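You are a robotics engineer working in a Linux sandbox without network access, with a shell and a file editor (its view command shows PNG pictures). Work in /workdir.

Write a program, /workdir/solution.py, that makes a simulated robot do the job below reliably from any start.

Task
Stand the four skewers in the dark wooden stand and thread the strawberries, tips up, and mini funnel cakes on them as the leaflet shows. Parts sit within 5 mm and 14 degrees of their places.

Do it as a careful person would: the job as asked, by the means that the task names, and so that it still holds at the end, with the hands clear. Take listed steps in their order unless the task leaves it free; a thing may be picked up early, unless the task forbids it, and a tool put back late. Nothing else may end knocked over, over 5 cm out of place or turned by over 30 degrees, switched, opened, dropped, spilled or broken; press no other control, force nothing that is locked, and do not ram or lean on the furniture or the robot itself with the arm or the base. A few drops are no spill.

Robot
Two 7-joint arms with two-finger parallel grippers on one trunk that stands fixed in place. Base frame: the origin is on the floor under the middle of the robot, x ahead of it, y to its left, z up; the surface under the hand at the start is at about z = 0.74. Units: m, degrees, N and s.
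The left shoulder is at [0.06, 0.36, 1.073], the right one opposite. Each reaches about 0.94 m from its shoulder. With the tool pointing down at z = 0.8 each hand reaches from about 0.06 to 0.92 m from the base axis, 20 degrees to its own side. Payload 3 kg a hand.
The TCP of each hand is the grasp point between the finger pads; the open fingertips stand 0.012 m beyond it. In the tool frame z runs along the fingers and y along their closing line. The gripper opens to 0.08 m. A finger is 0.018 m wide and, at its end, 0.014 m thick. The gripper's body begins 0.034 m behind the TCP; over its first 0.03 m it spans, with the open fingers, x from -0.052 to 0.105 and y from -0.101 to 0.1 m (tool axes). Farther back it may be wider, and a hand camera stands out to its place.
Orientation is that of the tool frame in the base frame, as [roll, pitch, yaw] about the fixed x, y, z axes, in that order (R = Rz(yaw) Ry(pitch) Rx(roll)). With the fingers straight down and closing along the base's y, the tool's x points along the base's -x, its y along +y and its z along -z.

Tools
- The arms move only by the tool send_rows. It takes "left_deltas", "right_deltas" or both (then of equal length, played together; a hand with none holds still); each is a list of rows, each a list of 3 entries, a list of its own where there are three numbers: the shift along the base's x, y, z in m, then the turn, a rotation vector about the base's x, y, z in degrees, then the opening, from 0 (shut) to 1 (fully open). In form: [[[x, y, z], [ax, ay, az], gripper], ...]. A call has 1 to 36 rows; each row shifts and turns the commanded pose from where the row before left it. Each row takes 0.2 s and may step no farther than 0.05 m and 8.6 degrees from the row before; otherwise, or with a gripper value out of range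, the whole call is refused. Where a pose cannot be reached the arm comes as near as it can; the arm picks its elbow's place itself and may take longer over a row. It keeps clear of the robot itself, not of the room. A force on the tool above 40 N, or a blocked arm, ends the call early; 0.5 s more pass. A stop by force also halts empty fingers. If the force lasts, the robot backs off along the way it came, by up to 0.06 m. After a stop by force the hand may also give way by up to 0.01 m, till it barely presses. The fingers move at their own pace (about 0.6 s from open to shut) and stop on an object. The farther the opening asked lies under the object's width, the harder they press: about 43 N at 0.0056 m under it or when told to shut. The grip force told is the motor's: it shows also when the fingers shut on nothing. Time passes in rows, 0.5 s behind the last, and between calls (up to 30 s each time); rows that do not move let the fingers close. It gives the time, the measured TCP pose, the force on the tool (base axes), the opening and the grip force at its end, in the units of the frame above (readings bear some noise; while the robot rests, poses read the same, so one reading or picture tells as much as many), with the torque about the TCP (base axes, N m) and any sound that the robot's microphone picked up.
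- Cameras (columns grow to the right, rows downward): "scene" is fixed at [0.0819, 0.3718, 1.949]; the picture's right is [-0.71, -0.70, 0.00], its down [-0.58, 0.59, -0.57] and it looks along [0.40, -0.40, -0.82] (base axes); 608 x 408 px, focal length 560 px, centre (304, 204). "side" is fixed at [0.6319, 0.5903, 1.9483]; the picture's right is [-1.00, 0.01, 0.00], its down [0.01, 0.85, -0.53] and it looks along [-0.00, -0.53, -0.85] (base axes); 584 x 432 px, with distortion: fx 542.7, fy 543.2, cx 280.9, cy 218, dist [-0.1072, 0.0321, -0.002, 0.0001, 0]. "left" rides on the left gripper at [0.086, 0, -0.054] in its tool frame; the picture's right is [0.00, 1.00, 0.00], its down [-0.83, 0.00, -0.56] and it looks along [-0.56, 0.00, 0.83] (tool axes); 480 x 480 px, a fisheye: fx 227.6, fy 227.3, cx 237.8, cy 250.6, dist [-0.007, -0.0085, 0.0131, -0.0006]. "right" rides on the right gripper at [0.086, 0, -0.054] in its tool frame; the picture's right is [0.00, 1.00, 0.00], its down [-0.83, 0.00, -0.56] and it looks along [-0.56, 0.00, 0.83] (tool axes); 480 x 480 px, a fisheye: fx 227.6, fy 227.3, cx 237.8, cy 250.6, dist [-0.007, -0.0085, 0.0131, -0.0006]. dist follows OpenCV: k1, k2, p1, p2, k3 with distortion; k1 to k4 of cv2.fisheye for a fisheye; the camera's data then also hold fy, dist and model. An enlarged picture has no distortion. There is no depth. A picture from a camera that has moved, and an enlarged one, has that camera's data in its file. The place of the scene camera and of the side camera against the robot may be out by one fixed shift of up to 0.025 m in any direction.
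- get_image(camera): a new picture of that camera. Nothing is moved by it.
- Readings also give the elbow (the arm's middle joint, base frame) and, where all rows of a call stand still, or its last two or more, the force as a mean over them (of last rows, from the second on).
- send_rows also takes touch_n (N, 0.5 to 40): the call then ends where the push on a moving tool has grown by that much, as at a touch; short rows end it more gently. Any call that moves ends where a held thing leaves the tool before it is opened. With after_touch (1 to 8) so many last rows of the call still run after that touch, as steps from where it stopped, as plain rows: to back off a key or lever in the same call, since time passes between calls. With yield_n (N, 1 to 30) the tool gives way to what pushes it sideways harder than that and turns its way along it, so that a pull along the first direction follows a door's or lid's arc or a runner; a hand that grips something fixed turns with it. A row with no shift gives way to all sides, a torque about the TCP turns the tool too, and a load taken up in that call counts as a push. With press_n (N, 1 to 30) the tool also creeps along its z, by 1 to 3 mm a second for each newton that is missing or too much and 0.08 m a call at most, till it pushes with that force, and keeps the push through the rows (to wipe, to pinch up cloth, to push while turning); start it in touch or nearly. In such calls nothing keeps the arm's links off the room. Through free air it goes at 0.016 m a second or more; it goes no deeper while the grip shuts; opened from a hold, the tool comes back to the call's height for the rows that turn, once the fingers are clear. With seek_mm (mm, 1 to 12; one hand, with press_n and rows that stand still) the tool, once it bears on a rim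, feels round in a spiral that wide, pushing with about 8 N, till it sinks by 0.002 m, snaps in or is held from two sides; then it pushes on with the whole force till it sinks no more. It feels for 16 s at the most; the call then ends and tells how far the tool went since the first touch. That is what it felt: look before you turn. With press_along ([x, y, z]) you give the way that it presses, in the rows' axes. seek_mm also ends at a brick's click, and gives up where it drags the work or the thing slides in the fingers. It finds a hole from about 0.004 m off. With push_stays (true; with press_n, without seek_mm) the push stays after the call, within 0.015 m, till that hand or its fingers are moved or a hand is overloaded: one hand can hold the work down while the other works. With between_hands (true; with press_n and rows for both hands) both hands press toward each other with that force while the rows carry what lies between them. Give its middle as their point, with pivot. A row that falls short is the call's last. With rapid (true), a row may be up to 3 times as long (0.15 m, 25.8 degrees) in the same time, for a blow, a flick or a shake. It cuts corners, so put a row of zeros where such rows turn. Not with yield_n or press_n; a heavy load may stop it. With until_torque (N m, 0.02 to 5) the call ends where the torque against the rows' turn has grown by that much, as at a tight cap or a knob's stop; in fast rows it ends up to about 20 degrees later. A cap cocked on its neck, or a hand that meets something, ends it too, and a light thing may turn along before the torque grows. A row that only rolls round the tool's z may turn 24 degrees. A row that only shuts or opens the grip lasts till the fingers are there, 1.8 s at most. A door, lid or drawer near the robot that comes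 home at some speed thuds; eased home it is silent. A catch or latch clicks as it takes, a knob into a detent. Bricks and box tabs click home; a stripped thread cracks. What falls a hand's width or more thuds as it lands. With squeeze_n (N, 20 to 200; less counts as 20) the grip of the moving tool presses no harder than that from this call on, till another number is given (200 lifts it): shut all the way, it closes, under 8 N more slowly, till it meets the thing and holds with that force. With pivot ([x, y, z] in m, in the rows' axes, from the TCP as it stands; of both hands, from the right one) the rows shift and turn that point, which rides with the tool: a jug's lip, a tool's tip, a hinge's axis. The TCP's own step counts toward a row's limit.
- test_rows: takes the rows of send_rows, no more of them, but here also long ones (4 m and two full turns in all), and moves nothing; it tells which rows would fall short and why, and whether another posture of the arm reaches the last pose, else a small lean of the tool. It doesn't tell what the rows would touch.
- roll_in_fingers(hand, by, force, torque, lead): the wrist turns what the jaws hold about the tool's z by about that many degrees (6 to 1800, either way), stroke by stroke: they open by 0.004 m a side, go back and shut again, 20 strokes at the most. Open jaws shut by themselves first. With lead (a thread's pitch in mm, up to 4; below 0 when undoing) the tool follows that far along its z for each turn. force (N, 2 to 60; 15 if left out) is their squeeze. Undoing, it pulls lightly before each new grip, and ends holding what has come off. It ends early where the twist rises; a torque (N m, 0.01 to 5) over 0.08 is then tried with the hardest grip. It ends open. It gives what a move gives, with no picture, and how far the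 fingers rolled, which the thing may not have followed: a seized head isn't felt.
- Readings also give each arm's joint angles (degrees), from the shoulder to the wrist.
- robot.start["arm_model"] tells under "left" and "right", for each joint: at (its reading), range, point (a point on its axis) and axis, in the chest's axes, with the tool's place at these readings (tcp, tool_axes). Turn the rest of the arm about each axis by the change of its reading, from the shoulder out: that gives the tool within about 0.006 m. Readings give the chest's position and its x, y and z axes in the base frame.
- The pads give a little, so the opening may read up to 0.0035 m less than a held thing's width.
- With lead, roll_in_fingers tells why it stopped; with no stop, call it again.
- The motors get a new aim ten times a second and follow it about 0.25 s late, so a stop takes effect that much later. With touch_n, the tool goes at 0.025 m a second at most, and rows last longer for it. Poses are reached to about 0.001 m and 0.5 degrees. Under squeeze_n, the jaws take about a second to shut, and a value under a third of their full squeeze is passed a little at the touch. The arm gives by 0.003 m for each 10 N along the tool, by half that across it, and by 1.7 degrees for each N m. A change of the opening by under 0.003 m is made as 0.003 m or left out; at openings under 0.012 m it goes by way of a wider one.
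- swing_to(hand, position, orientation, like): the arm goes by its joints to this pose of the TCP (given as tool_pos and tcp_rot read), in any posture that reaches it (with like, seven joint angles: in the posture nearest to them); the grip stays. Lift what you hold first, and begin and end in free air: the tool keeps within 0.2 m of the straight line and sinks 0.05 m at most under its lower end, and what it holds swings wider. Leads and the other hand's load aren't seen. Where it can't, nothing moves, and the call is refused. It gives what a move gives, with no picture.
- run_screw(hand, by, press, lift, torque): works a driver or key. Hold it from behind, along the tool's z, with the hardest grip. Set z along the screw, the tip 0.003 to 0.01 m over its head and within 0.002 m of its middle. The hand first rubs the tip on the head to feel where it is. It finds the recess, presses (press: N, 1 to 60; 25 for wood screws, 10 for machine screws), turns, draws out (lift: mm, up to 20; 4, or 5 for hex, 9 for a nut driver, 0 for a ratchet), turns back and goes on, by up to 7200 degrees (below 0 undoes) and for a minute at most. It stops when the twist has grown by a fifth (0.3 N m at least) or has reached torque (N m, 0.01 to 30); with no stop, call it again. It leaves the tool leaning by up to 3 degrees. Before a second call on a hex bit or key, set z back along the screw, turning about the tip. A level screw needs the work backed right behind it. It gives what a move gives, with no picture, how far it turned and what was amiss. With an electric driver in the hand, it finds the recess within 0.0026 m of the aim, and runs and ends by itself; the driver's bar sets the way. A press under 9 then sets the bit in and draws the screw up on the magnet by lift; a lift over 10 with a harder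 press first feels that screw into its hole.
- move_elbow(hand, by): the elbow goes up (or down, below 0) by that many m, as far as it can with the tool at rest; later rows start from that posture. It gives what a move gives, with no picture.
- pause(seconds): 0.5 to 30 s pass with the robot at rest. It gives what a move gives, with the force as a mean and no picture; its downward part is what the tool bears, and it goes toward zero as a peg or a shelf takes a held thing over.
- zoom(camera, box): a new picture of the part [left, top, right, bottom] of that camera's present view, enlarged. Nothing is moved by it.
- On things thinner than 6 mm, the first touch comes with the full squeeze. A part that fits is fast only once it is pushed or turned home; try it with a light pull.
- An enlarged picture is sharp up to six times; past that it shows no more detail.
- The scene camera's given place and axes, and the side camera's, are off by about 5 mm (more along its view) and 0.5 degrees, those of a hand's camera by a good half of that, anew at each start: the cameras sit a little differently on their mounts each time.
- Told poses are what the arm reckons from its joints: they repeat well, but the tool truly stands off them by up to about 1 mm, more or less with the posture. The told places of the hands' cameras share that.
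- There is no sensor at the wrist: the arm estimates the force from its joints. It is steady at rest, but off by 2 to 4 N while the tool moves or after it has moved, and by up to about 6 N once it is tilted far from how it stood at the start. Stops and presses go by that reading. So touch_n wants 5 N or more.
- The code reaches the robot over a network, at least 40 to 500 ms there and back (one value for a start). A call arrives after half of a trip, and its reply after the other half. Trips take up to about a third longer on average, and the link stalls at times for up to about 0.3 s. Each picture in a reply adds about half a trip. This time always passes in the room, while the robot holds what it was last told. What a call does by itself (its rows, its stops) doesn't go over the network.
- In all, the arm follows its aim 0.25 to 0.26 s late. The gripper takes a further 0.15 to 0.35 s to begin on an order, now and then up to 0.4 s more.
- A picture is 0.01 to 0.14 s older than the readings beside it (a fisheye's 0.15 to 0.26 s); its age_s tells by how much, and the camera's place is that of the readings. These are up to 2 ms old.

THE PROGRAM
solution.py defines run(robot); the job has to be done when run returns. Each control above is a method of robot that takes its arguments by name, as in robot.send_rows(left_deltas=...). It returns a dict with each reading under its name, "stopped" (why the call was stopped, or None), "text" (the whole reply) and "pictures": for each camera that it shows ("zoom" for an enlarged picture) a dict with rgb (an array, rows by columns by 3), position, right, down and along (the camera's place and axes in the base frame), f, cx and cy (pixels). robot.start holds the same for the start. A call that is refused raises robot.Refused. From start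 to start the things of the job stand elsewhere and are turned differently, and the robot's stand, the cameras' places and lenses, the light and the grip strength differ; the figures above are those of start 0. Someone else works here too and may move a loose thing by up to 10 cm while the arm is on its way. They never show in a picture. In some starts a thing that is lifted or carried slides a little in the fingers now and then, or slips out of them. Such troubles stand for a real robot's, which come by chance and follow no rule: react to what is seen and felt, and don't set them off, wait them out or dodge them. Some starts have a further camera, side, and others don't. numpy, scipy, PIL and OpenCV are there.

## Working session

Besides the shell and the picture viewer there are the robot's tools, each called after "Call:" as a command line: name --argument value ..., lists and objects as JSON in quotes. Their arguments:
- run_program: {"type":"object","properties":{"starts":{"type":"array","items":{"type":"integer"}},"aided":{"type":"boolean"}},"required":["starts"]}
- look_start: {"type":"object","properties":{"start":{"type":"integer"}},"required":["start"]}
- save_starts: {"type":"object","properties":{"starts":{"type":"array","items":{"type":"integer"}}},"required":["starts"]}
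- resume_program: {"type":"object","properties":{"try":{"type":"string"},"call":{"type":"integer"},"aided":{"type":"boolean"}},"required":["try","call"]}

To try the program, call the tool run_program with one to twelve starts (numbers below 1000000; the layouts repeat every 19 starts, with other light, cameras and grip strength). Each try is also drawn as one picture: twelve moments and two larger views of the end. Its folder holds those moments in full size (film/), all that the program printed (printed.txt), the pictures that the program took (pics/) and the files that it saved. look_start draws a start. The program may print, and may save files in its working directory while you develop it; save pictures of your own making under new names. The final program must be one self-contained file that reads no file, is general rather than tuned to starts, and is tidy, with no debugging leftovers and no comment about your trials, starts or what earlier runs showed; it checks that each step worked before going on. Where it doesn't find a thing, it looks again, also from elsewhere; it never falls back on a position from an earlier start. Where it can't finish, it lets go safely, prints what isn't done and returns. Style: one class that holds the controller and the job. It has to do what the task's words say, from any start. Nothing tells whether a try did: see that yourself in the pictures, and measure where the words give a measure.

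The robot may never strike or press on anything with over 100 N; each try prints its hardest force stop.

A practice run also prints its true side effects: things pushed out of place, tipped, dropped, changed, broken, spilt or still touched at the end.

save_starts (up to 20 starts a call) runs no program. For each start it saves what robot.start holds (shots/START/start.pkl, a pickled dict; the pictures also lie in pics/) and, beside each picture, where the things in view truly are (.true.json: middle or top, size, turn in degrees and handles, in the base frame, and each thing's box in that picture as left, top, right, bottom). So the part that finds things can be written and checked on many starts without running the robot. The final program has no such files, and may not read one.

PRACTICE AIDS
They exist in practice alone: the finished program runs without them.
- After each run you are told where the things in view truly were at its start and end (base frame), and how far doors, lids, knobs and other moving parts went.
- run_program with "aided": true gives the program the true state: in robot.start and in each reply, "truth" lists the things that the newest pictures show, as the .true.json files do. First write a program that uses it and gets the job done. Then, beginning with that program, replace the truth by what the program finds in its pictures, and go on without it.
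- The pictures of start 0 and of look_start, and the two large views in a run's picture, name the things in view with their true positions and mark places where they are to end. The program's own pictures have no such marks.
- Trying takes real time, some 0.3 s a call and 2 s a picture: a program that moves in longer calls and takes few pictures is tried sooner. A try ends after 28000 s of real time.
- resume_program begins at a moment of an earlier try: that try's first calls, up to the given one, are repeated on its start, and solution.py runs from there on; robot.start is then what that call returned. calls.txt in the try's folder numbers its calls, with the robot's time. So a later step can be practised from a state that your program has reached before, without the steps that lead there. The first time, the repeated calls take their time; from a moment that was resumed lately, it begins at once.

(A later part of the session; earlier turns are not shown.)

```bash
cd /workdir; cat src/a_head.py src/b_find.py
```

```text
"""Stand four skewers in their stand and thread strawberries and funnel cakes on them.

Lengths are in metres and angles in degrees unless a name or comment says otherwise.
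"""
from itertools import product
from types import SimpleNamespace as Record

import cv2
import numpy as np
from scipy.ndimage import gaussian_filter1d, uniform_filter1d
from scipy.spatial.transform import Rotation

MM = 0.001
UP = np.array([0.0, 0.0, 1.0])

# The leaflet: what goes on the four skewers, lowest layer first.
LAYERS = (("berry", "cake", "cake", "berry"),
          ("cake", "berry", "berry", "cake"),
          ("berry", "cake", "cake", "berry"))

# Heights of the work place and sizes of the parts.
TABLE, BOARD, STAND = 0.740, 0.752, 0.786
HOLE_PITCH = 0.075
FOOT, COLLAR_TOP = 0.024, 0.036
LENGTH = {"berry": 0.034, "cake": 0.016, "skewer": 0.132}
# Each part is made of convex bodies of revolution: (height, radius) in mm.
SHAPE = {
    "berry": [[(0, 16.3), (5, 18), (9, 18.3), (14, 17.6), (20, 16.1), (26, 13.4), (34, 8.7)]],
    "cake": [[(0, 20.5), (2, 23.5), (5, 25), (8, 25.2), (12, 24.6), (16, 19)]],
    "skewer": [[(36, 3), (120, 3), (132, 1.2)], [(24, 13.5), (36, 13.5)]],
    "holder": [[(0, 13), (24, 13)]],
    "hole": [[(0, 3.2)]],
}

# Where the fingers take a part (height on its axis), and how wide they come to it.
STANDING_GRASP = {"berry": 0.0138, "cake": 0.0138, "skewer": 0.104}
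LYING_GRASPS = {"berry": (0.02,), "cake": (0.008,), "skewer": np.arange(0.054, 0.11, 0.01)}
# A lying part may also be taken by its ends, a skewer by its collar's faces; the TCP then stays so many mm above.
ENDWISE_GRASP = {"berry": (0.017, (6, 8, 10, 12)), "skewer": (0.03, (18, 19))}
OPEN_WIDTH = {"berry": 0.05, "cake": 0.064, "skewer": 0.02}
# Soft food is felt for with ever narrower openings: the first one, the last one, and the force (N) that holds it.
FEEL = {"berry": (0.0385, 0.031, 0.45), "cake": (0.0535, 0.047, 0.9)}
FIRST_TOUCH = 0.22
# The fingers travel by whole millimetres, and squeeze on if they meet a thing before they have passed the opening
# asked. So on food they are asked for this much more than where they are to land.
SHORT_OF = 0.00025
FINGER_STIFFNESS = 3500  # N/m
# How much a place has to look like a part, and the share of a held part's outline that has to lie on edges.
LEAST_LIKENESS = {"berry": 0.25, "cake": 0.12, "skewer": 0.35}
SURE = 0.4  # what is less like a skewer may be something else
HELD_MATCH = {"berry": 0.55, "cake": 0.35, "skewer": 0.4}

# The arms: shoulder, middle of the wrist's roll, resting place and its joint angles, how far the hand may go over
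# to the other side, and where the survey pictures are taken.
ARMS = {"right": ((0.06, -0.36, 1.073), 45, (0.42, -0.44, 1.08), [-13, -32, 0, 149, 0, 64, -13], 0.32, (-0.5, -0.3, -0.1)),
        "left": ((0.06, 0.36, 1.073), -45, (0.38, 0.55, 1.08), [-31, -32, 0, 149, 0, 64, -31], 0.22, (0.4, 0.2, 0.0))}
SURVEY_PLACES = ((0.54, 0.0), (0.58, 0.05), (0.5, -0.05), (0.58, -0.05), (0.5, 0.05))  # ahead, and shifted sideways
MEETING = np.array([0.5, 0.0, 1.0])  # where the left hand passes a skewer to the right one
FULL_WIDTH = 0.08
DOWN = np.diag([-1.0, 1.0, -1.0])
# The hand without its fingers, as cross-sections (z, x from, x to, y from, y to), with the air each piece needs.
HAND = (([(-0.034, -0.024, 0.024, -0.102, 0.102), (-0.05, -0.032, 0.032, -0.102, 0.102),
          (-0.1, -0.032, 0.032, -0.102, 0.102)], 0.004),
        ([(-0.04, -0.052, -0.02, -0.022, 0.022), (-0.1, -0.052, -0.02, -0.022, 0.022)], 0.005),
        ([(-0.038, 0.066, 0.105, -0.022, 0.022), (-0.06, 0.03, 0.105, -0.022, 0.022),
          (-0.1, 0.03, 0.105, -0.022, 0.022)], 0.005),
        ([(-0.1, -0.05, 0.05, -0.05, 0.05), (-0.27, -0.09, 0.09, -0.09, 0.09)], 0.01))
# The forearm as balls of one radius: how far each lies along the wrist's hinge, and back toward the elbow.
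FOREARM = np.array([(-0.02, 0), (0.035, 0), (0.085, 0), (0.085, 0.07), (0.06, 0.14), (0, 0.2), (0, 0.28)])
FOREARM_RADIUS = 0.066
# Sideways margins round obstacles, and what it costs a plan to have no more than that.
MARGINS, MARGIN_COSTS = (0.002, 0.004, 0.008, 0.014, 0.022), np.array([np.inf, 6.0, 2.5, 1.0, 0.3, 0.0])

# The hand camera's nominal mount and the middle of an open finger pad, in the tool frame.
MOUNT_AT = np.array([0.0862, 0.0, -0.0545])
MOUNT_AXES = np.array([[0, 1, 0], [-0.82688, 0, -0.56237], [-0.56237, 0, 0.82688]]).T
PAD_MIDDLE = np.array([-0.0016, 0.046, 0.0035])

# The grid of the maps seen from above.
CELL = 0.002
GRID = np.dstack(np.meshgrid(np.arange(0.34, 0.96, CELL), np.arange(-0.8, 0.68, CELL), indexing="ij"))


def unit(v):
    v = np.asarray(v, float)
    return v / (np.linalg.norm(v, axis=-1, keepdims=True) + 1e-12)


def turn(vector):
    return Rotation.from_rotvec(vector, degrees=True).as_matrix()


def angle(a, b):
    return np.degrees(np.arccos(np.clip(unit(a) @ unit(b), -1, 1)))


def frame(axis):
    """Axes whose third is the given one."""
    x = unit(np.cross([0, 1, 0] if abs(axis[1]) < 0.9 else UP, axis))
    return np.array([x, np.cross(axis, x), axis]).T


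def lathe(profile, n=40):
    a = np.linspace(0, 2 * np.pi, n, endpoint=False)
    return np.vstack([np.c_[r * np.cos(a), r * np.sin(a), np.full(n, h)] for h, r in profile]) * MM


def part(kind, at, axis=UP, girth=1.0):
    """A part with the middle of its lower end at `at`; girth scales its radius."""
    return Record(kind=kind, at=np.array(at, float), axis=unit(axis), girth=girth, match=0.0)


def centred(kind, centre, axis):
    return part(kind, centre - unit(axis) * LENGTH[kind] / 2, axis)


def along(thing, height):
    return thing.at + thing.axis * height


def middle(thing):
    return along(thing, LENGTH.get(thing.kind, 0) / 2)


def lies(thing):
    return 50 < angle(thing.axis, UP) < 150


def fallen(thing):
    return thing.kind == "skewer" and lies(thing)


def apart(a, b):
    """Whether two sightings lie so far apart that they are two parts; a lying skewer's collar looks like other parts."""
    if fallen(a) and fallen(b):
        return np.linalg.norm((middle(a) - middle(b))[:2]) > 0.06
    a, b = (along(thing, COLLAR_TOP) if fallen(thing) else middle(thing) for thing in (a, b))
    return np.linalg.norm((a - b)[:2]) > 0.03


def bodies(thing, shape=None):
    scale = [thing.girth, thing.girth, 1]
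    return [thing.at + lathe(p) * scale @ frame(thing.axis).T for p in shape or SHAPE[thing.kind]]


def fingers(width):
    """The tips and shanks of both fingers, in the form of HAND."""
    tip, shank = ((0.012, 0, 0.015), (-0.006, 0, 0.015)), ((-0.005, 0.006, 0.015), (-0.034, 0, 0.04))
    return [([(z, -0.0095, 0.0095, side * (width / 2 + inner), side * (width / 2 + outer))
              for z, inner, outer in rows], air) for side in (-1, 1) for rows, air in ((tip, 0.0012), (shank, 0.003))]


def corners(sections):
    return np.array([(x, y, s[0]) for s in sections for x in s[1:3] for y in s[3:5]])


def project(view, points):
    d = (points - view.at) @ view.axes
    return d[..., :2] / np.maximum(d[..., 2:], 1e-3) * view.f + view.centre


def rays(view, pixels):
    d = (np.asarray(pixels) - view.centre) / view.f
    return np.concatenate([d, np.ones(d.shape[:-1] + (1,))], axis=-1) @ view.axes.T


def sample(image, pixels, outside=0):
    p = np.asarray(pixels, np.float32)
    return cv2.remap(image, p[..., 0], p[..., 1], cv2.INTER_LINEAR, borderValue=(outside,) * 4)


def blur(image, sigma):
    return cv2.GaussianBlur(image.astype(np.float32), (0, 0), sigma)


def disc(radius):
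    n = int(round(radius))
    return cv2.getStructuringElement(cv2.MORPH_ELLIPSE, (2 * n + 1, 2 * n + 1))


def hide(mask, view, points, margin=0):
    """Clear what a convex body covers in a view's mask."""
    hull = cv2.convexHull(np.clip(project(view, points), -5000, 5000).round().astype(np.int32))
    cv2.fillConvexPoly(mask, hull, 0)
    if margin:
        cv2.polylines(mask, [hull], True, 0, 2 * margin)


def make_view(picture, shift, offset, white, width):
    """A hand camera's enlarged picture: brightness, redness, yellowness, true place and free pixels."""
    log = np.log(blur(picture["rgb"], 0.7) + 5)
    image = np.dstack([np.log(np.exp(log).mean(2)), -np.diff(log, axis=2) - white]).astype(np.float32)
    axes = Rotation.from_matrix(np.array([picture["right"], picture["down"], picture["along"]]).T).as_matrix()
    tool = axes @ MOUNT_AXES.T
    told = np.array(picture["position"]) - shift
    view = Record(image=image, rgb=picture["rgb"], at=told + tool @ offset, axes=axes, f=picture["f"],
                  centre=np.array([picture["cx"], picture["cy"]]) - 0.5, tcp=told - tool @ MOUNT_AT, tool=tool,
                  free=np.ones(image.shape[:2], np.uint8), close=False)
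    for sections, _ in fingers(width) + [(HAND[0][0][:2], 0)]:
        hide(view.free, view, view.tcp + corners(sections) @ tool.T, 1 + int(view.f / 200))
    return view


def outline(view, points, count):
    """Evenly spaced points of a convex body's outline: in space, in the picture, and their normals there."""
    pixels = project(view, points)
    i = cv2.convexHull(pixels.astype(np.float32), returnPoints=False)[:, 0]
    j = np.roll(i, -1)
    side = pixels[j] - pixels[i]
    length = np.linalg.norm(side, axis=1)
    start = np.r_[0, np.cumsum(length)]
    wanted = (np.arange(count) + 0.5) / count * start[-1]
    k = np.searchsorted(start, wanted) - 1
    space = points[i[k]] + ((wanted - start[k]) / length[k])[:, None] * (points[j[k]] - points[i[k]])
    at = project(view, space)
    normal = unit(side[k][:, ::-1] * [1, -1])
    normal *= np.sign(((at - pixels[i].mean(0)) * normal).sum(1))[:, None]
    return space, at, normal


def find_edges(view, at, normal, scale, reach, kind):
    """How far outside the given outline points (mm) the part's edge lies, and how clear it is (0 to 1)."""
    step, pad = 0.15, 16
    n = int(reach / step) + pad
    s = np.arange(-n, n + 1) * step
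    across = normal[:, ::-1] * [1, -1]
    spread = (-1.5, -0.75, 0, 0.75, 1.5) if kind == "skewer" else (-0.4, 0, 0.4)
    line = np.mean([sample(view.image, at[:, None] + (normal[:, None] * s[:, None] + across[:, None] * d)
                           * scale[:, None, None]) for d in spread], axis=0)
    line[..., 1] = np.minimum(line[..., 1], 0.85)
    sigma = max(1.0, 0.7 / (scale.mean() * step))
    fall = -gaussian_filter1d(line, sigma, axis=1, order=1) * sigma * 2.5

    def beyond(values):
        return np.roll(uniform_filter1d(values, 10, axis=1), -9, axis=1)

    if kind == "hole":
        clear = -fall[..., 0] / 0.3
    elif kind == "berry":
        clear = fall[..., 1] * np.clip((0.85 - beyond(line[..., 1])) / 0.3, 0.1, 1) / 0.15
        if view.close:
            clear = np.maximum(clear, np.minimum(np.linalg.norm(fall, axis=2) / 0.15, 1) * (beyond(line[..., 1]) < 0.6))
    elif kind == "cake":
        size = np.linalg.norm(fall, axis=2)
        warm = np.clip(np.roll(beyond(line[..., 2]), 18, axis=1) / 0.3, 0, 1)
        clear = np.minimum(size, 0.25) * np.clip(1 - beyond(size) / (size + 1e-3), 0, 1) * warm / 0.12
    else:
        clear = np.linalg.norm(fall, axis=2) / 0.06
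    clear, s = np.maximum(clear[:, pad:-pad], 0), s[pad:-pad]
    liked = np.sqrt(clear) * np.exp(-0.5 * (s / reach) ** 2)
    liked[:, 1:-1] *= (clear[:, 1:-1] >= clear[:, 2:]) & (clear[:, 1:-1] >= clear[:, :-2])
    k, row = liked[:, 1:-1].argmax(1) + 1, np.arange(len(at))
    a, b, c = clear[row, k - 1], clear[row, k], clear[row, k + 1]
    offset = s[k] + step * np.clip(0.5 * (a - c) / np.minimum(a - 2 * b + c, -1e-9), -0.5, 0.5)
    return offset, np.minimum(b, 1) * (liked[row, k] > 0)


def fit(guess, views, reaches=(5, 3, 2, 1.5, 1), shift=10.0, lean=30.0, girth=0.02, shape=None, pivot=None):
    """Fit a part's outlines to the edges in the views.

    shift (mm, one value or one a base axis), lean (about the point `pivot` up its axis) and girth tell how
    far the guess may be out. The result's match is the share of the outline that lies on edges.
    """
    kind = guess.kind
    pivot = LENGTH.get(kind, 0) / 2 if pivot is None else pivot
    noise = {"cake": 0.7, "berry": 0.5}.get(kind, 0.2)
    prior = np.r_[np.ones(3) / shift, np.ones(2) / lean, 1 / girth] ** 2
    thing, moved = part(kind, guess.at, guess.axis, guess.girth), np.zeros(6)
    for reach in reaches:
        centre, tilts = along(thing, pivot), frame(thing.axis)[:, :2]
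        solids, rows, offsets, clear = bodies(thing, shape), [], [], []
        for view in views:
            for k, solid in enumerate(solids):
                free = view.free.copy()
                for other in solids[:k]:
                    hide(free, view, other, 3)
                space, at, normal = outline(view, solid, 24 if kind == "hole" else 60)
                seen = sample(free, at[None])[0] > 0
                if seen.any():
                    space, at, normal = space[seen], at[seen], normal[seen]
                    scale = view.f / ((space - view.at) @ view.axes[:, 2]) * MM
                    offset, weight = find_edges(view, at, normal, scale, reach, kind)
                    out = np.c_[normal, -((at - view.centre) * normal).sum(1) / view.f] @ view.axes.T
                    arm = (space - centre) / MM
                    radial = arm - np.outer(arm @ thing.axis, thing.axis)
                    rows.append(np.c_[out, np.radians(np.cross(arm, out) @ tilts), (radial * out).sum(1)])
                    offsets.append(offset)
                    clear.append(weight)
        if not rows:
            return thing
        rows, offsets, clear = np.vstack(rows), np.concatenate(offsets), np.concatenate(clear)
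        change = np.zeros(6)
        for slack in np.geomspace(max(reach, noise), max(reach / 4, noise), 5):
            weight = 0.15 * clear / (1 + ((offsets - rows @ change) / slack) ** 2) ** 2 / noise ** 2
            change = np.linalg.solve(rows.T * weight @ rows + np.diag(prior), rows.T * weight @ offsets - prior * moved)
        moved += change
        axis = turn(tilts @ change[3:5]) @ thing.axis
        thing = part(kind, centre + change[:3] * MM - axis * pivot, axis, thing.girth * (1 + change[5]))
        thing.match = np.mean(clear * np.exp(-0.5 * ((offsets - rows @ change) / (1.3 * noise)) ** 2))
    return thing


def camera_offset(views):
    """Where a hand camera truly sits against its nominal mount, from the open pads; None if they aren't clear."""
    view, grey = views[0], blur(np.max([v.rgb.max(2) for v in views], axis=0), 0.8)
    sights = []
    for side in (-1, 1):
        u, v = project(view, view.tcp + view.tool @ (PAD_MIDDLE * [1, side, 1])).astype(int)
        left, top = max(u - 60, 0), max(v - 65, 0)
        crop = grey[top:v + 65, left:u + 60]
        # The pad's edge lies where the darkest pixels' brightness climbs fastest.
        levels = np.percentile(crop, np.arange(8, 16, 0.25))
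        edge = levels[2 + (levels[4:] - levels[:-4]).argmax()]
        mask = cv2.morphologyEx(np.uint8(crop < edge), cv2.MORPH_OPEN, np.ones((5, 5)))
        count, _, stats, centres = cv2.connectedComponentsWithStats(mask)
        if count < 2:
            return None
        k = 1 + stats[1:, cv2.CC_STAT_AREA].argmax()
        sights.append(rays(view, centres[k] + [left, top]) @ view.tool)
    depth = 2 * PAD_MIDDLE[1] / (sights[1][1] - sights[0][1])
    offset = PAD_MIDDLE * [1, 0, 1] - depth * np.mean(sights, axis=0) - MOUNT_AT
    level = depth * np.linalg.norm((sights[1] - sights[0])[[0, 2]])
    return offset if level < 0.0015 and np.linalg.norm(offset) < 0.016 else None


def cells(points):
    index = np.round((points[..., :2] - GRID[0, 0]) / CELL).astype(int)
    return np.clip(index[..., 0], 0, GRID.shape[0] - 1), np.clip(index[..., 1], 0, GRID.shape[1] - 1)


def overhead(views, z):
    """Brightness, redness, yellowness and roughness at height z, mostly from the steepest view of each cell."""
    points = np.dstack([GRID, np.full(GRID.shape[:2], z)])
    total, weights = 0, 1e-9
    for view in views:
        pixels = project(view, points)
        bright = view.image[..., 0]
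        size = 0.002 * view.f / (view.at[2] - np.mean(z))
        rough = np.abs(blur(bright, 0.3 * size) - blur(bright, 1.3 * size))
        weight = sample(view.free, pixels) * unit(view.at - points)[..., 2] ** 16
        total = total + sample(blur(np.dstack([view.image, rough]), 0.3 * size), pixels) * weight[..., None]
        weights = weights + weight
    return (total / weights[..., None]).astype(np.float32)


def ring_mean(image, inner, outer, sector=None):
    """The mean of a map over a ring round each cell, or over one of the ring's eight sectors."""
    n = int(outer / CELL) + 1
    x, y = np.mgrid[-n:n + 1, -n:n + 1] * CELL
    radius = np.hypot(x, y)
    kernel = np.clip((outer - radius) / CELL + 0.5, 0, 1) * np.clip((radius - inner) / CELL + 0.5, 0, 1)
    if sector is not None:
        kernel *= np.maximum(np.cos(np.arctan2(y, x) - sector * np.pi / 4) - 0.8, 0)
    return cv2.filter2D(image.astype(np.float32), -1, kernel / kernel.sum())


def peaks(score, least, apart):
    """The places of a map's peaks, best first."""
    score, found = score.copy(), []
    while score.max() > least and len(found) < 16:
        place = GRID[np.unravel_index(score.argmax(), score.shape)]
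        found.append((place, score.max()))
        score[np.linalg.norm(GRID - place, axis=2) < apart] = 0
    return found


def likeness(kind, views, level):
    """A map of how much each place looks like the middle of a berry, a cake or a standing skewer's collar."""
    if kind == "skewer":
        top = overhead(views, level + COLLAR_TOP)
        pale = top[..., 0] - 1.5 * top[..., 2]
        steps = np.sort([ring_mean(pale, 0.008, 0.012, k) - ring_mean(pale, 0.015, 0.019, k) for k in range(8)], 0)
        wood = ring_mean((top[..., 2] > 0.25) & (top[..., 1] < 0.6), 0, 0.012) > 0.9
        return 3 * steps[1:4].mean(0) * wood
    top = overhead(views, level + (0.012 if kind == "berry" else 0.009))
    red, yellow, rough = top[..., 1], top[..., 2], top[..., 3]
    if kind == "berry":
        cloth = (red > 0.25) & (red < 1.2) & (yellow < 0.25)
        return ring_mean(np.clip((red - 0.5 * yellow - 0.35) / 0.7, 0, 1), 0, 0.018) - ring_mean(cloth, 0.026, 0.036)
    crust = np.clip((rough - 0.015) / 0.04, 0, 1) * (yellow > 0.4) * (red < 0.8)
    crust *= np.clip((red - np.median(red[yellow > 0.4]) + 0.02) / 0.1, 0.2, 1)
    filled = np.sort([ring_mean(crust, 0.008, 0.024, k) for k in range(8)], 0)
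    return filled[:4].mean(0) * (1 - ring_mean(crust, 0.029, 0.035))


def slid(image, by):
    """A map that holds in each cell the value from so much farther on."""
    return cv2.warpAffine(image, np.float32([[1, 0, -by[1] / CELL], [0, 1, -by[0] / CELL]]), image.shape[1::-1])


def line_mean(image, way, length):
    """The mean of a map over a line through each cell."""
    n = int(length / CELL / 2) + 1
    offsets = np.moveaxis(np.mgrid[-n:n + 1, -n:n + 1], 0, 2)
    kernel = np.clip(1 - np.abs(offsets @ [-way[1], way[0]]), 0, 1) * (np.abs(offsets @ way) < length / CELL / 2)
    return cv2.filter2D(image, -1, np.float32(kernel / kernel.sum()))


def lying_skewers(views, level, allowed):
    """Rough poses of lying skewers: a shaft and a collar across it, both paler or yellower than what is beside them."""
    z = level + 0.011
    top = overhead(views, z)
    wood, tone = (top[..., 2] > 0.2) & (top[..., 1] < 0.6) & allowed, top[..., ::2].copy()

    def ridge(way, length, aside):
        line = line_mean(tone, way, length)
        return np.clip(np.minimum(line - slid(line, aside), line - slid(line, -aside)).max(2) / 0.11, 0, 1) * wood

    scores, ways = [], []
    for heading in range(0, 180, 4):
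        way, across = turn([0, 0, heading])[:2, :2].T
        shaft = line_mean(ridge(way, 0.012, 0.006 * across), way, 0.08)
        bar = ridge(across, 0.006, 0.011 * way)
        rims = slid(bar, 0.009 * across), slid(bar, -0.009 * across)
        collar = np.sqrt(0.7 * np.minimum(*rims) + 0.3 * np.maximum(*rims))
        for tipward in (way, -way):
            scores.append(slid(shaft, 0.019 * tipward) * slid(collar, -0.036 * tipward))
            ways.append(np.r_[tipward, 0])
    best, found = np.argmax(scores, axis=0), []
    for place, value in peaks(np.max(scores, axis=0), 0.45, 0.06):
        found.append(centred("skewer", np.r_[place, z], ways[best[cells(place)]]))
        found[-1].match = value - 0.4  # the wood's own edges score about that much
    return found


def fit_lying_skewer(rough, views):
    """Fit a skewer that lies or leans: first the height and slope of its line, then its place along that."""
    eye = min(views, key=lambda v: np.linalg.norm(v.at - middle(rough))).at
    ends = np.array([rough.at, along(rough, LENGTH["skewer"])])
    lines = []
    for z, climb in product((BOARD + 0.008, BOARD + 0.027, STAND + 0.011), (-0.023, -0.008, 0.008, 0.026)):
        foot, tip = ends + (eye - ends) * ([[z - climb], [z + climb]] - ends[:, 2:]) / (eye - ends)[:, 2:]
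        lines.append(fit(centred("skewer", (foot + tip) / 2, tip - foot), views, (7, 5, 3, 2), girth=0.001))
    line = max(lines, key=lambda f: f.match)
    return max((fit(centred("skewer", middle(line) + slide * MM * axis, axis), views, (4, 3, 2, 1.5, 1), girth=0.001)
                for axis in (line.axis, -line.axis) for slide in range(-16, 17, 4)), key=lambda f: f.match)


def find_board(views):
    """The board's middle, its half sizes and its axes (depth, length); None if it isn't seen."""
    wood = np.uint8(overhead(views, BOARD)[..., 2] > 0.3)
    count, labels, stats, _ = cv2.connectedComponentsWithStats(cv2.morphologyEx(wood, cv2.MORPH_OPEN, disc(1)))
    if count < 2 or stats[1:, cv2.CC_STAT_AREA].max() * CELL ** 2 < 0.08:
        return None
    cells = GRID[labels == 1 + stats[1:, cv2.CC_STAT_AREA].argmax()]
    ways = [turn([0, 0, yaw])[:2, :2] for yaw in np.arange(-20, 20, 0.25)]
    axes = min(ways, key=lambda w: np.ptp(np.percentile(cells[::5] @ w[:, 0], [1.5, 98.5])))
    local, limits = cells @ axes, np.zeros((2, 2))
    for k in (0, 1):
        strips = np.round(local[:, 1 - k] / 0.01)
        ends = np.array([[local[strips == s, k].min(), local[strips == s, k].max()] for s in np.unique(strips)])
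        for side in (0, 1):
            end = ends[:, side]
            end = end[np.abs(end - (end.max() if side else end.min())) < 0.08]
            votes = np.abs(end[:, None] - end) < 0.003
            limits[k, side] = np.median(end[votes[votes.sum(1).argmax()]])
    return Record(middle=axes @ limits.mean(1), half=np.diff(limits)[:, 0] / 2 + CELL / 2, axes=axes)


def outside(box, points):
    """How far points lie outside a box seen from above; below zero inside it."""
    return (np.abs((points[..., :2] - box.middle) @ box.axes) - box.half).max(-1)


def find_holes(views, board):
    """Four dark spots in a row on dark wood, from the robot's left to its right; None if there are none."""
    top = overhead(views, STAND)
    dark = (ring_mean(top[..., 0], 0.005, 0.009) - ring_mean(top[..., 0], 0, 0.0025)) * (outside(board, GRID) < 0)
    dark = cv2.dilate(np.clip(dark, 0, 0.3) * (ring_mean(top[..., 2] < 0.4, 0, 0.02) > 0.8), disc(1))
    best, holes = 0.08, None
    for yaw in np.arange(-15, 15.1, 1.0):
        steps = np.outer([1.5, 0.5, -0.5, -1.5], turn([0, 0, yaw])[:2, 1]) * HOLE_PITCH
        shifted = np.sort([np.roll(dark, -np.round(s / CELL).astype(int), (0, 1)) for s in steps], axis=0)
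        score = blur(0.6 * shifted[0] + 0.4 * shifted.mean(0), 0.7)
        if score.max() > best:
            best, holes = score.max(), GRID[np.unravel_index(score.argmax(), score.shape)] + steps
    return None if holes is None else np.c_[holes, np.full(4, STAND)]
```

```bash
cd /workdir; cat src/b_plan.py; sed -n 1,230p src/c_job.py
```

```text
def shell(width):
    """Points on the surface of the hand with its fingers so far apart, and the air that each needs below it."""
    points, airs = [], []
    for sections, air in fingers(width) + list(HAND):
        pitch = max(0.004, 1.5 * air)
        table = np.array(sections[::-1])
        levels = np.linspace(table[0, 0], table[-1, 0], 2 + int(np.ptp(table[:, 0]) / pitch))
        for z in levels:
            x0, x1, y0, y1 = (np.interp(z, table[:, 0], table[:, k]) for k in range(1, 5))
            face = np.dstack(np.meshgrid(np.linspace(x0, x1, 2 + int((x1 - x0) / pitch)),
                                         np.linspace(y0, y1, 2 + int(abs(y1 - y0) / pitch)), z))
            rim = np.ones(face.shape[:2], bool)
            rim[1:-1, 1:-1] = z == levels[-1]
            points.append(face[rim])
            airs.append(np.full(rim.sum(), air))
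    return np.vstack(points).astype(np.float32), np.concatenate(airs).astype(np.float32)


def raise_to(heights, thing):
    """Enter a part in a height map."""
    for solid, profile in zip(bodies(thing), SHAPE[thing.kind]):
        rings = solid.reshape(len(profile), -1, 3)
        for pair in zip(rings, rings[1:]):
            points, covered = np.vstack(pair), np.zeros(heights.shape, np.uint8)
            cv2.fillConvexPoly(covered, cv2.convexHull(np.int32(np.transpose(cells(points)[::-1]))), 1)
            np.maximum(heights, covered * np.float32(points[:, 2].max()), out=heights)


def room_costs(widened, places, axes, width):
    """What each pose of the hand costs for its nearness to things; infinite where it touches them."""
    points, air = shell(width)
    levels = np.zeros(len(places), int)
    for first in range(0, len(places), 100):
        some = slice(first, first + 100)
        world = points @ np.float32(axes[some]).transpose(0, 2, 1) + np.float32(places[some])[:, None]
        below = cells(world)
        levels[some] = sum((world[..., 2] - air > heights[below]).all(1) for heights in widened.hand)
    return MARGIN_COSTS[levels]


def lean_to(start, end):
    """The shortest turn from one direction to another, as a rotation vector."""
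    return unit(np.cross(start, end) + [0, 1e-9, 0]) * angle(start, end)


def tool_axes(yaw, pitch=0.0):
    """The tool with a level closing line; a positive pitch raises its camera's side."""
    return turn([0, 0, yaw]) @ DOWN @ turn([0, pitch, 0])


def lean_and_yaw(hand, place, axes):
    """How the tool leans, its yaw counted within the wrist's range, and how far that is from the range's middle."""
    lean = lean_to(-UP, axes[:, 2])
    level = turn(-lean) @ axes @ DOWN
    easy = heading_of(place - hand.shoulder) + hand.easy_roll
    strain = (heading_of(level[:, 0]) - easy + 180) % 360 - 180
    return lean, easy + strain, abs(strain)


def spare_reach(hand, place, pointing=-UP):
    """How much farther the arm could stretch with the tool at this place."""
    flange = place - 0.207 * pointing - hand.shoulder
    ahead = (flange * pointing).sum(-1)
    stretch = np.hypot(ahead, np.sqrt(np.maximum((flange ** 2).sum(-1) - ahead ** 2, 0)) - 0.088)
    return np.minimum(0.719 - stretch, hand.crossing + (flange + hand.shoulder)[..., 1] * np.sign(hand.shoulder[1]))


def dot(a, b):
    return (a * b).sum(-1, keepdims=True)


def posture(hand, places, axes):
    """The arm at these poses with its elbow up.

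    Gives the balls of the forearm, the sines of the wrist's bend downward and sideways, and how far the
    wrist's roll is from the middle of its range.
    """
    pointing = axes[..., 2]
    wrist = flange = places - 0.207 * pointing - hand.shoulder
    forward = unit(flange * [1, 1, 0])
    for _ in range(6):
        natural = unit(np.cross(np.cross(wrist, UP), pointing))
        across = forward - dot(forward, pointing) * pointing
        bend = dot(across, natural)
        out = unit(across + natural * np.maximum(0.1 - bend, 0))
        wrist = flange - 0.088 * out
        span = np.sqrt(dot(wrist, wrist))
        dip = np.arccos(np.minimum((span ** 2 + 0.0476) / (0.7856 * span), 1)) - np.arcsin(wrist[:, 2:] / span) + 0.211
        forward = unit(wrist * [1, 1, 0]) * np.cos(dip) - UP * np.sin(dip)
    hinge = np.cross(pointing, out)
    roll = np.degrees(np.arctan2(dot(axes[..., 0], hinge), -dot(axes[..., 0], out)))[:, 0]
    balls = (wrist + hand.shoulder)[:, None] + FOREARM @ np.stack([hinge, -forward], axis=1)
    return Record(balls=balls, bend=bend[:, 0], sideways=np.linalg.norm(across - bend * natural, axis=1),
                  strain=np.abs((roll - hand.easy_roll + 180) % 360 - 180))


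def arm_costs(hand, widened, places, axes, steepest):
    """What each pose, with the way up from it, costs the arm; infinite where it can't be had."""
    arm = posture(hand, places, axes)
    tilt = np.degrees(np.arccos(np.clip(-axes[:, 2, 2], -1, 1)))
    spare = np.minimum(*(spare_reach(hand, p, axes[..., 2]) for p in (places, places * [1, 1, 0] + 0.99 * UP)))
    clear = (arm.balls[..., 2] - FOREARM_RADIUS > widened.arm[cells(arm.balls)]).all(1)
    # A wrist that is nearly straight would flip over if it were bent sideways.
    steady = (arm.bend > 0.1) | (arm.bend > -0.25) & (arm.sideways < 0.12)
    able = clear & steady & (tilt < steepest) & (arm.strain < 148) & (spare > 0.012)
    costs = 0.015 * tilt + 1.2 * (arm.strain / 148) ** 4 + 60 * np.maximum(0.03 - spare, 0)
    return np.where(able, costs + 3 * np.maximum(0.25 - arm.bend, 0), np.inf)


def between(hand, start, end, step):
    """Poses in even steps from one pose to another, the wrist rolling within its range."""
    (lean0, yaw0, _), (lean1, yaw1, _) = lean_and_yaw(hand, *start), lean_and_yaw(hand, *end)
    turning = abs(yaw1 - yaw0) + np.linalg.norm(lean1 - lean0)
    count = int(max(np.linalg.norm(end[0] - start[0]) / step, turning / min(8, 250 * step + 1))) + 1
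    return [(start[0] + s * (end[0] - start[0]), turn(lean0 + s * (lean1 - lean0)) @ tool_axes(yaw0 + s * (yaw1 - yaw0)))
            for s in np.arange(1, count + 1) / count]


def into_tool(thing, place, axes):
    return part(thing.kind, (thing.at - place) @ axes, thing.axis @ axes, thing.girth)


def out_of_tool(held, place, axes):
    return part(held.kind, place + axes @ held.at, axes @ held.axis, held.girth)


def holds(thing):
    """The ways the fingers fit a part.

    Each is a height on its axis, the tool's axes, how far short of the axis the TCP may stay (mm), a cost
    and the tool's pitch.
    """
    kind, heading, upright = thing.kind, heading_of(thing.axis), turn(lean_to(UP, thing.axis))
    if not lies(thing):
        return [(STANDING_GRASP[kind], upright @ tool_axes(heading + spin, pitch), (0, 2, 4), 0.03 * abs(pitch), pitch)
                for pitch, spin in product(range(-180, 180, 10), range(0, 360, 10))]
    best, leeway, backs = (95, 35, (0, 2, 4, 6, 8, 9)) if kind == "skewer" else (0, 180, range(0, 11, 2))
    pitches = [pitch for pitch in range(-180, 180, 5) if abs(abs(pitch) - best) <= leeway]
    ways = [(height, upright @ tool_axes(heading + spin + roll, pitch), backs, 0.03 * abs(abs(pitch) - best), pitch)
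            for height, pitch, spin, roll in product(LYING_GRASPS[kind], pitches, (0, 180), range(-14, 15, 7))]
    if kind in ENDWISE_GRASP:
        (height, backs), sloped = ENDWISE_GRASP[kind], turn(lean_to(thing.axis * [1, 1, 0], thing.axis))
        ways += [(height, sloped @ tool_axes(heading + spin, pitch), backs, 6, pitch)
                 for pitch, spin in product(range(-48, 49, 8), (-90, 90))]
    return ways


def heading_of(way):
    return np.degrees(np.arctan2(way[1], way[0]))


def endwise(held):
    """Whether a held part's axis lies along the closing line."""
    return abs(held.axis[1]) > 0.7


def pitch_of(held):
    """The tool's pitch at which a held part stands upright."""
    return np.degrees(np.arctan2(held.axis[0], -held.axis[2]))


def ranked(hand, options, widened, kind, steepest=52, slanted=True):
    """The options whose hand poses are free and within the arm's range, cheapest first."""
    if not options:
        return []
    places, axes = np.array([o.place for o in options]), np.array([o.axes for o in options])
    costs = arm_costs(hand, widened, places, axes, steepest)
    able = np.isfinite(costs)
    drawn_back = places - 0.025 * slanted * axes[..., 2] + 0.003 * UP
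    costs[able] += np.maximum(*(room_costs(widened, p[able], axes[able], OPEN_WIDTH[kind]) for p in (places, drawn_back)))
    for option, cost in zip(options, costs):
        option.cost += cost
    return sorted((o for o in options if np.isfinite(o.cost) and lean_and_yaw(hand, o.place, o.axes)[2] < 160),
                  key=lambda o: o.cost)


class Trouble(Exception):
    """A step did not work."""


class SkewerJob:
    """Drives both arms and does the job."""

    def __init__(self, robot):
        self.robot, self.reading = robot, robot.start
        self.hands = []
        for name, (shoulder, easy_roll, rest, rest_joints, crossing, survey) in ARMS.items():
            hand = Record(name=name, shoulder=np.array(shoulder), easy_roll=easy_roll, rest=np.array(rest),
                          rest_joints=rest_joints, crossing=crossing, survey=survey, width=FULL_WIDTH, held=None,
                          offset=np.zeros(3), white=np.zeros(2), calibrated=False)
            hand.aim = self.pose(hand)
            hand.lens = robot.start["pictures"].get(name) or robot.get_image(camera=name)["pictures"][name]
            hand.shift = hand.lens["position"] - hand.aim[0] - hand.aim[1] @ MOUNT_AT
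            self.hands.append(hand)
        self.right, self.left = self.hands
        self.board = self.stand = self.holes = self.ground = self.fence = None
        self.loose, self.holders, self.setbacks = [], [], []
        self.stacks = [[] for _ in range(4)]

    # ----- Moving -----

    def pose(self, hand):
        axes = Rotation.from_euler("xyz", self.reading[hand.name + "_tcp_rot"], degrees=True).as_matrix()
        return np.array(self.reading[hand.name + "_tool_pos"]), axes

    def opening(self, hand):
        return self.reading[hand.name + "_grip_width"]

    def rows(self, hand, poses):
        return [[(b[0] - a[0]).tolist(), Rotation.from_matrix(b[1] @ a[1].T).as_rotvec(degrees=True).tolist(),
                 hand.width / FULL_WIDTH] for a, b in zip([hand.aim] + poses, poses)]

    def move(self, hand, waypoints, step=0.04, **options):
        """Go through the waypoints. Returns whether a touch that was asked for ended the move."""
        poses = [hand.aim]
        for waypoint in waypoints:
            poses += between(hand, poses[-1], waypoint, step)
        poses = poses[1:] + poses[-1:]
        for first in range(0, len(poses), 36):
            some = poses[first:first + 36]
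            self.reading = self.robot.send_rows(**{hand.name + "_deltas": self.rows(hand, some)}, **options)
            hand.aim, stopped = some[-1], self.reading["stopped"]
            if not stopped and self.miss(hand) > 0.002:
                self.reading = self.robot.pause(seconds=0.6)
            miss = self.miss(hand)
            if stopped or miss > 0.002:
                hand.aim = self.pose(hand)
            if stopped and "touch_n" in options and "as much as was asked" in stopped:
                return True
            if stopped or miss > 0.006:
                raise Trouble(f"the {hand.name} arm stopped: {stopped or 'it fell short'}")
        return False

    def miss(self, hand):
        """How far the hand is from where it was sent; a turn counts by what it does 0.1 m from the TCP."""
        place, axes = self.pose(hand)
        return max(np.linalg.norm(place - hand.aim[0]), 0.1 * np.abs(axes - hand.aim[1]).max())

    def shift(self, hand, by, step=0.02, **options):
        return self.move(hand, [(hand.aim[0] + by, hand.aim[1])], step, **options)

    def set_width(self, hand, width):
        """Give the fingers an opening; returns the grip force."""
        rows = [[[0, 0, 0], [0, 0, 0], width / FULL_WIDTH]] * 2
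        self.reading = self.robot.send_rows(**{hand.name + "_deltas": rows})
        hand.width = width
        if self.reading["stopped"]:
            hand.aim = self.pose(hand)
        return self.reading[hand.name + "_grip_force"]

    def grip_force(self, hand):
        return np.mean([self.set_width(hand, hand.width) for _ in range(3)])

    def route(self, hand, goal):
        """Waypoints to a pose: up, across above everything on the way, and down."""
        points = shell(max(hand.width, self.opening(hand)))[0]
        if hand.held:
            points = np.vstack([points] + bodies(hand.held))
        level = min(hand.aim[0][2], goal[0][2])
        if self.ground is not None:
            heights = self.heights(fenced=False)
            for_hand, for_arm = (cv2.dilate(heights, disc(margin / CELL)) for margin in (0.016, FOREARM_RADIUS))
            for place, axes in between(hand, hand.aim, goal, 0.02):
                world = points @ axes.T + [place[0], place[1], 0]
                balls = posture(hand, place[None], axes[None]).balls[0] - place[2] * UP
                level = max(level, (for_hand[cells(world)] - world[:, 2]).max() + (0.03 if hand.held else 0.018),
                            (for_arm[cells(balls)] - balls[:, 2]).max() + FOREARM_RADIUS + 0.01)
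        return [(np.r_[place[:2], level], axes) for place, axes in (hand.aim, goal) if level - place[2] > 0.001] + [goal]

    def twisted(self, hand):
        """Whether the roll joints of the upper arm or of the wrist have wound far against each other."""
        joints = self.reading[hand.name + "_joint angles"]
        return abs(joints[2]) > 40 or abs(joints[4]) > 100

    def park(self, hand):
        """Take a hand to its rest, and untwist the arm there."""
        if np.linalg.norm(hand.aim[0] - hand.rest) > 0.01:
            if not self.worked(self.move, hand, self.route(hand, (hand.rest, DOWN))):
                self.shift(hand, UP * max(0.98 - hand.aim[0][2], 0))
        if self.twisted(hand) or np.linalg.norm(hand.aim[0] - hand.rest) > 0.01:
            self.reading = self.robot.swing_to(hand=hand.name, position=hand.rest.tolist(), orientation=[180, 0, 180],
                                               like=hand.rest_joints)
            hand.aim = self.pose(hand)

    def travel(self, hand, place, axes=DOWN):
        """Take a hand to a pose, the other hand going to its rest first."""
        for other in self.hands:
            if other is not hand:
                self.park(other)
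        self.move(hand, self.route(hand, (place, axes)), 0.03 if hand.held else 0.045)

    # ----- Looking -----

    def picture(self, hand, points, margin=0.0):
        """An enlarged picture of the hand's camera that takes in these points and a margin round them."""
        place, axes = self.pose(hand)
        d = ((np.asarray(points) - place) @ axes - MOUNT_AT - hand.offset) @ MOUNT_AXES
        pixels = unit(d[:, :2]) * np.arctan2(np.hypot(d[:, 0], d[:, 1]), d[:, 2])[:, None] * hand.lens["f"]
        room = margin / np.linalg.norm(d, axis=1)[:, None] * hand.lens["f"]
        pixels = np.vstack([pixels - room, pixels + room]) + [hand.lens["cx"], hand.lens["cy"]]
        size = int(np.clip(np.ptp(pixels, axis=0).max(), 80, 340))
        left, top = np.clip((pixels.min(0) + pixels.max(0) - size) / 2, 0, 480 - size).astype(int).tolist()
        return self.robot.zoom(camera=hand.name, box=[left, top, left + size, top + size])["pictures"]["zoom"]

    def view(self, hand, picture):
        return make_view(picture, hand.shift, hand.offset, hand.white, self.opening(hand))

    def look(self, hand, points, margin):
        return self.view(hand, self.picture(hand, np.vstack(points), margin))

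    def survey(self, ahead, aside):
        """Look over the whole work place with both hands; on the way each finds out how its camera sits."""
        views = []
        for hand in self.hands:
            pictures, pads = [], []
            self.set_width(hand, FULL_WIDTH)
            for y in np.add(hand.survey, aside):
                self.travel(hand, np.array([ahead, y, 1.04]))
                pictures.append(self.picture(hand, [[ahead - 0.18, y, BOARD], [ahead + 0.45, y, BOARD]]))
                if not hand.calibrated:
                    place, axes = self.pose(hand)
                    pads.append(self.picture(hand, place + np.array([[0, -0.066, 0], [0, 0.066, 0]]) @ axes.T))
            if not hand.calibrated:
                offset = camera_offset([self.view(hand, p) for p in pads])
                if offset is None:
                    raise Trouble(f"the {hand.name} camera doesn't see the finger pads clearly")
                tints = np.vstack([self.view(hand, p).image[::4, ::4, 1:].reshape(-1, 2) for p in pictures])
                hand.white = np.median(tints[tints[:, 1] < np.median(tints[:, 1])], axis=0)
                hand.offset, hand.calibrated = offset, True
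            views += [self.view(hand, p) for p in pictures]
        if not any(self.stacks):
            board = find_board(views)
            holes = board and find_holes(views, board)
            if holes is None:
                raise Trouble("the board with the stand was not found")
            self.board, self.holes = board, holes
            row = unit(self.holes[0] - self.holes[3])[:2]
            self.stand = Record(middle=self.holes.mean(0)[:2], half=[0.042, 0.152],
                                axes=np.array([[row[1], -row[0]], row]).T)
        self.take_stock(self.without_stacks(views))

    def level(self, places):
        """The height of what a loose part at these places rests on."""
        return np.select([outside(self.stand, places) < 0, outside(self.board, places) < 0.002], [STAND, BOARD], TABLE)

    def without_stacks(self, views):
        for view in views:
            for thing in sum(self.stacks, []):
                for solid in bodies(thing):
                    hide(view.free, view, solid, 2 + int(view.f / 80))
        return views

    def spot(self, kind, views, lying=False):
        """Rough places of the loose parts of a kind, each with its likeness as its match."""
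        in_front = (GRID - self.board.middle) @ self.board.axes[:, 0] < self.board.half[0] + 0.02
        if kind == "skewer" and lying:
            found = lying_skewers(views, BOARD, in_front & (np.abs(outside(self.board, GRID) + 0.005) > 0.009))
            found += [f for f in lying_skewers(views, STAND, in_front) if outside(self.stand, middle(f)) < 0.02]
            return sorted(found, key=lambda f: -f.match)
        score = likeness(kind, views, np.maximum(self.level(GRID), TABLE if kind == "skewer" else BOARD)) * in_front
        found = []
        for place, value in peaks(score, LEAST_LIKENESS[kind], 0.032):
            thing = part(kind, np.r_[place, self.level(place)])
            if kind == "skewer":
                value *= 2 * self.best_fit(thing, sorted(views, key=lambda v: abs(v.at[1] - place[1]))[:2]).match
            thing.match = value
            found.append(thing)
        return found

    def doubt(self, thing):
        """How often a step has failed with a part at this place."""
        return sum(np.linalg.norm(place - middle(thing)[:2]) < 0.02 for place in self.setbacks)

    def is_new(self, thing):
        """Whether no loose part is entered at this one's place."""
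        return all(apart(thing, other) for other in self.loose)

    def take_stock(self, views):
        """Enter the loose parts and the fixed obstacles that the views show."""
        self.loose = []
        for kind, total in (("berry", 6), ("cake", 6), ("skewer", 4)):
            wanted = total - sum(thing.kind == kind for stack in self.stacks for thing in stack)
            found, most = [f for f in self.spot(kind, views) if self.is_new(f)], len(self.loose) + wanted
            if kind == "skewer" and sum(f.match > SURE for f in found) < wanted:
                most += 1
                if self.setbacks or len(self.holders) + wanted > total:
                    found += self.spot(kind, views, lying=True)
                    most += 1
            for thing in sorted(found, key=lambda f: -f.match * 0.7 ** self.doubt(f)):
                if len(self.loose) < most and self.is_new(thing):
                    self.loose.append(thing)
        ground = self.level(GRID)
        top = overhead(views, BOARD)
        cloth = (top[..., 1] > 0.25) & (top[..., 2] < 0.3) & (outside(self.board, GRID) > 0.02)
        depth, aside = np.moveaxis((GRID - self.board.middle) @ self.board.axes, 2, 0)
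        behind = depth - self.board.half[0]
        for thing in self.loose:
            cloth &= np.linalg.norm(GRID - thing.at[:2], axis=2) > 0.027
        cloth = cv2.morphologyEx(np.uint8(cloth & (behind < 0)), cv2.MORPH_OPEN, disc(1))
        _, patches, stats, _ = cv2.connectedComponentsWithStats(cloth)
        cloth &= stats[patches, cv2.CC_STAT_AREA] * CELL ** 2 > 0.0002
        inside = cv2.distanceTransform(cv2.morphologyEx(cloth, cv2.MORPH_CLOSE, disc(8)), cv2.DIST_L2, 3) * CELL
        ground = np.where(inside > 0, TABLE + np.minimum(0.015 + 1.2 * inside, 0.06), ground)
        leaflet = (behind > 0.005) & (np.abs((GRID - self.stand.middle) @ self.stand.axes[:, 1]) < 0.21)
```

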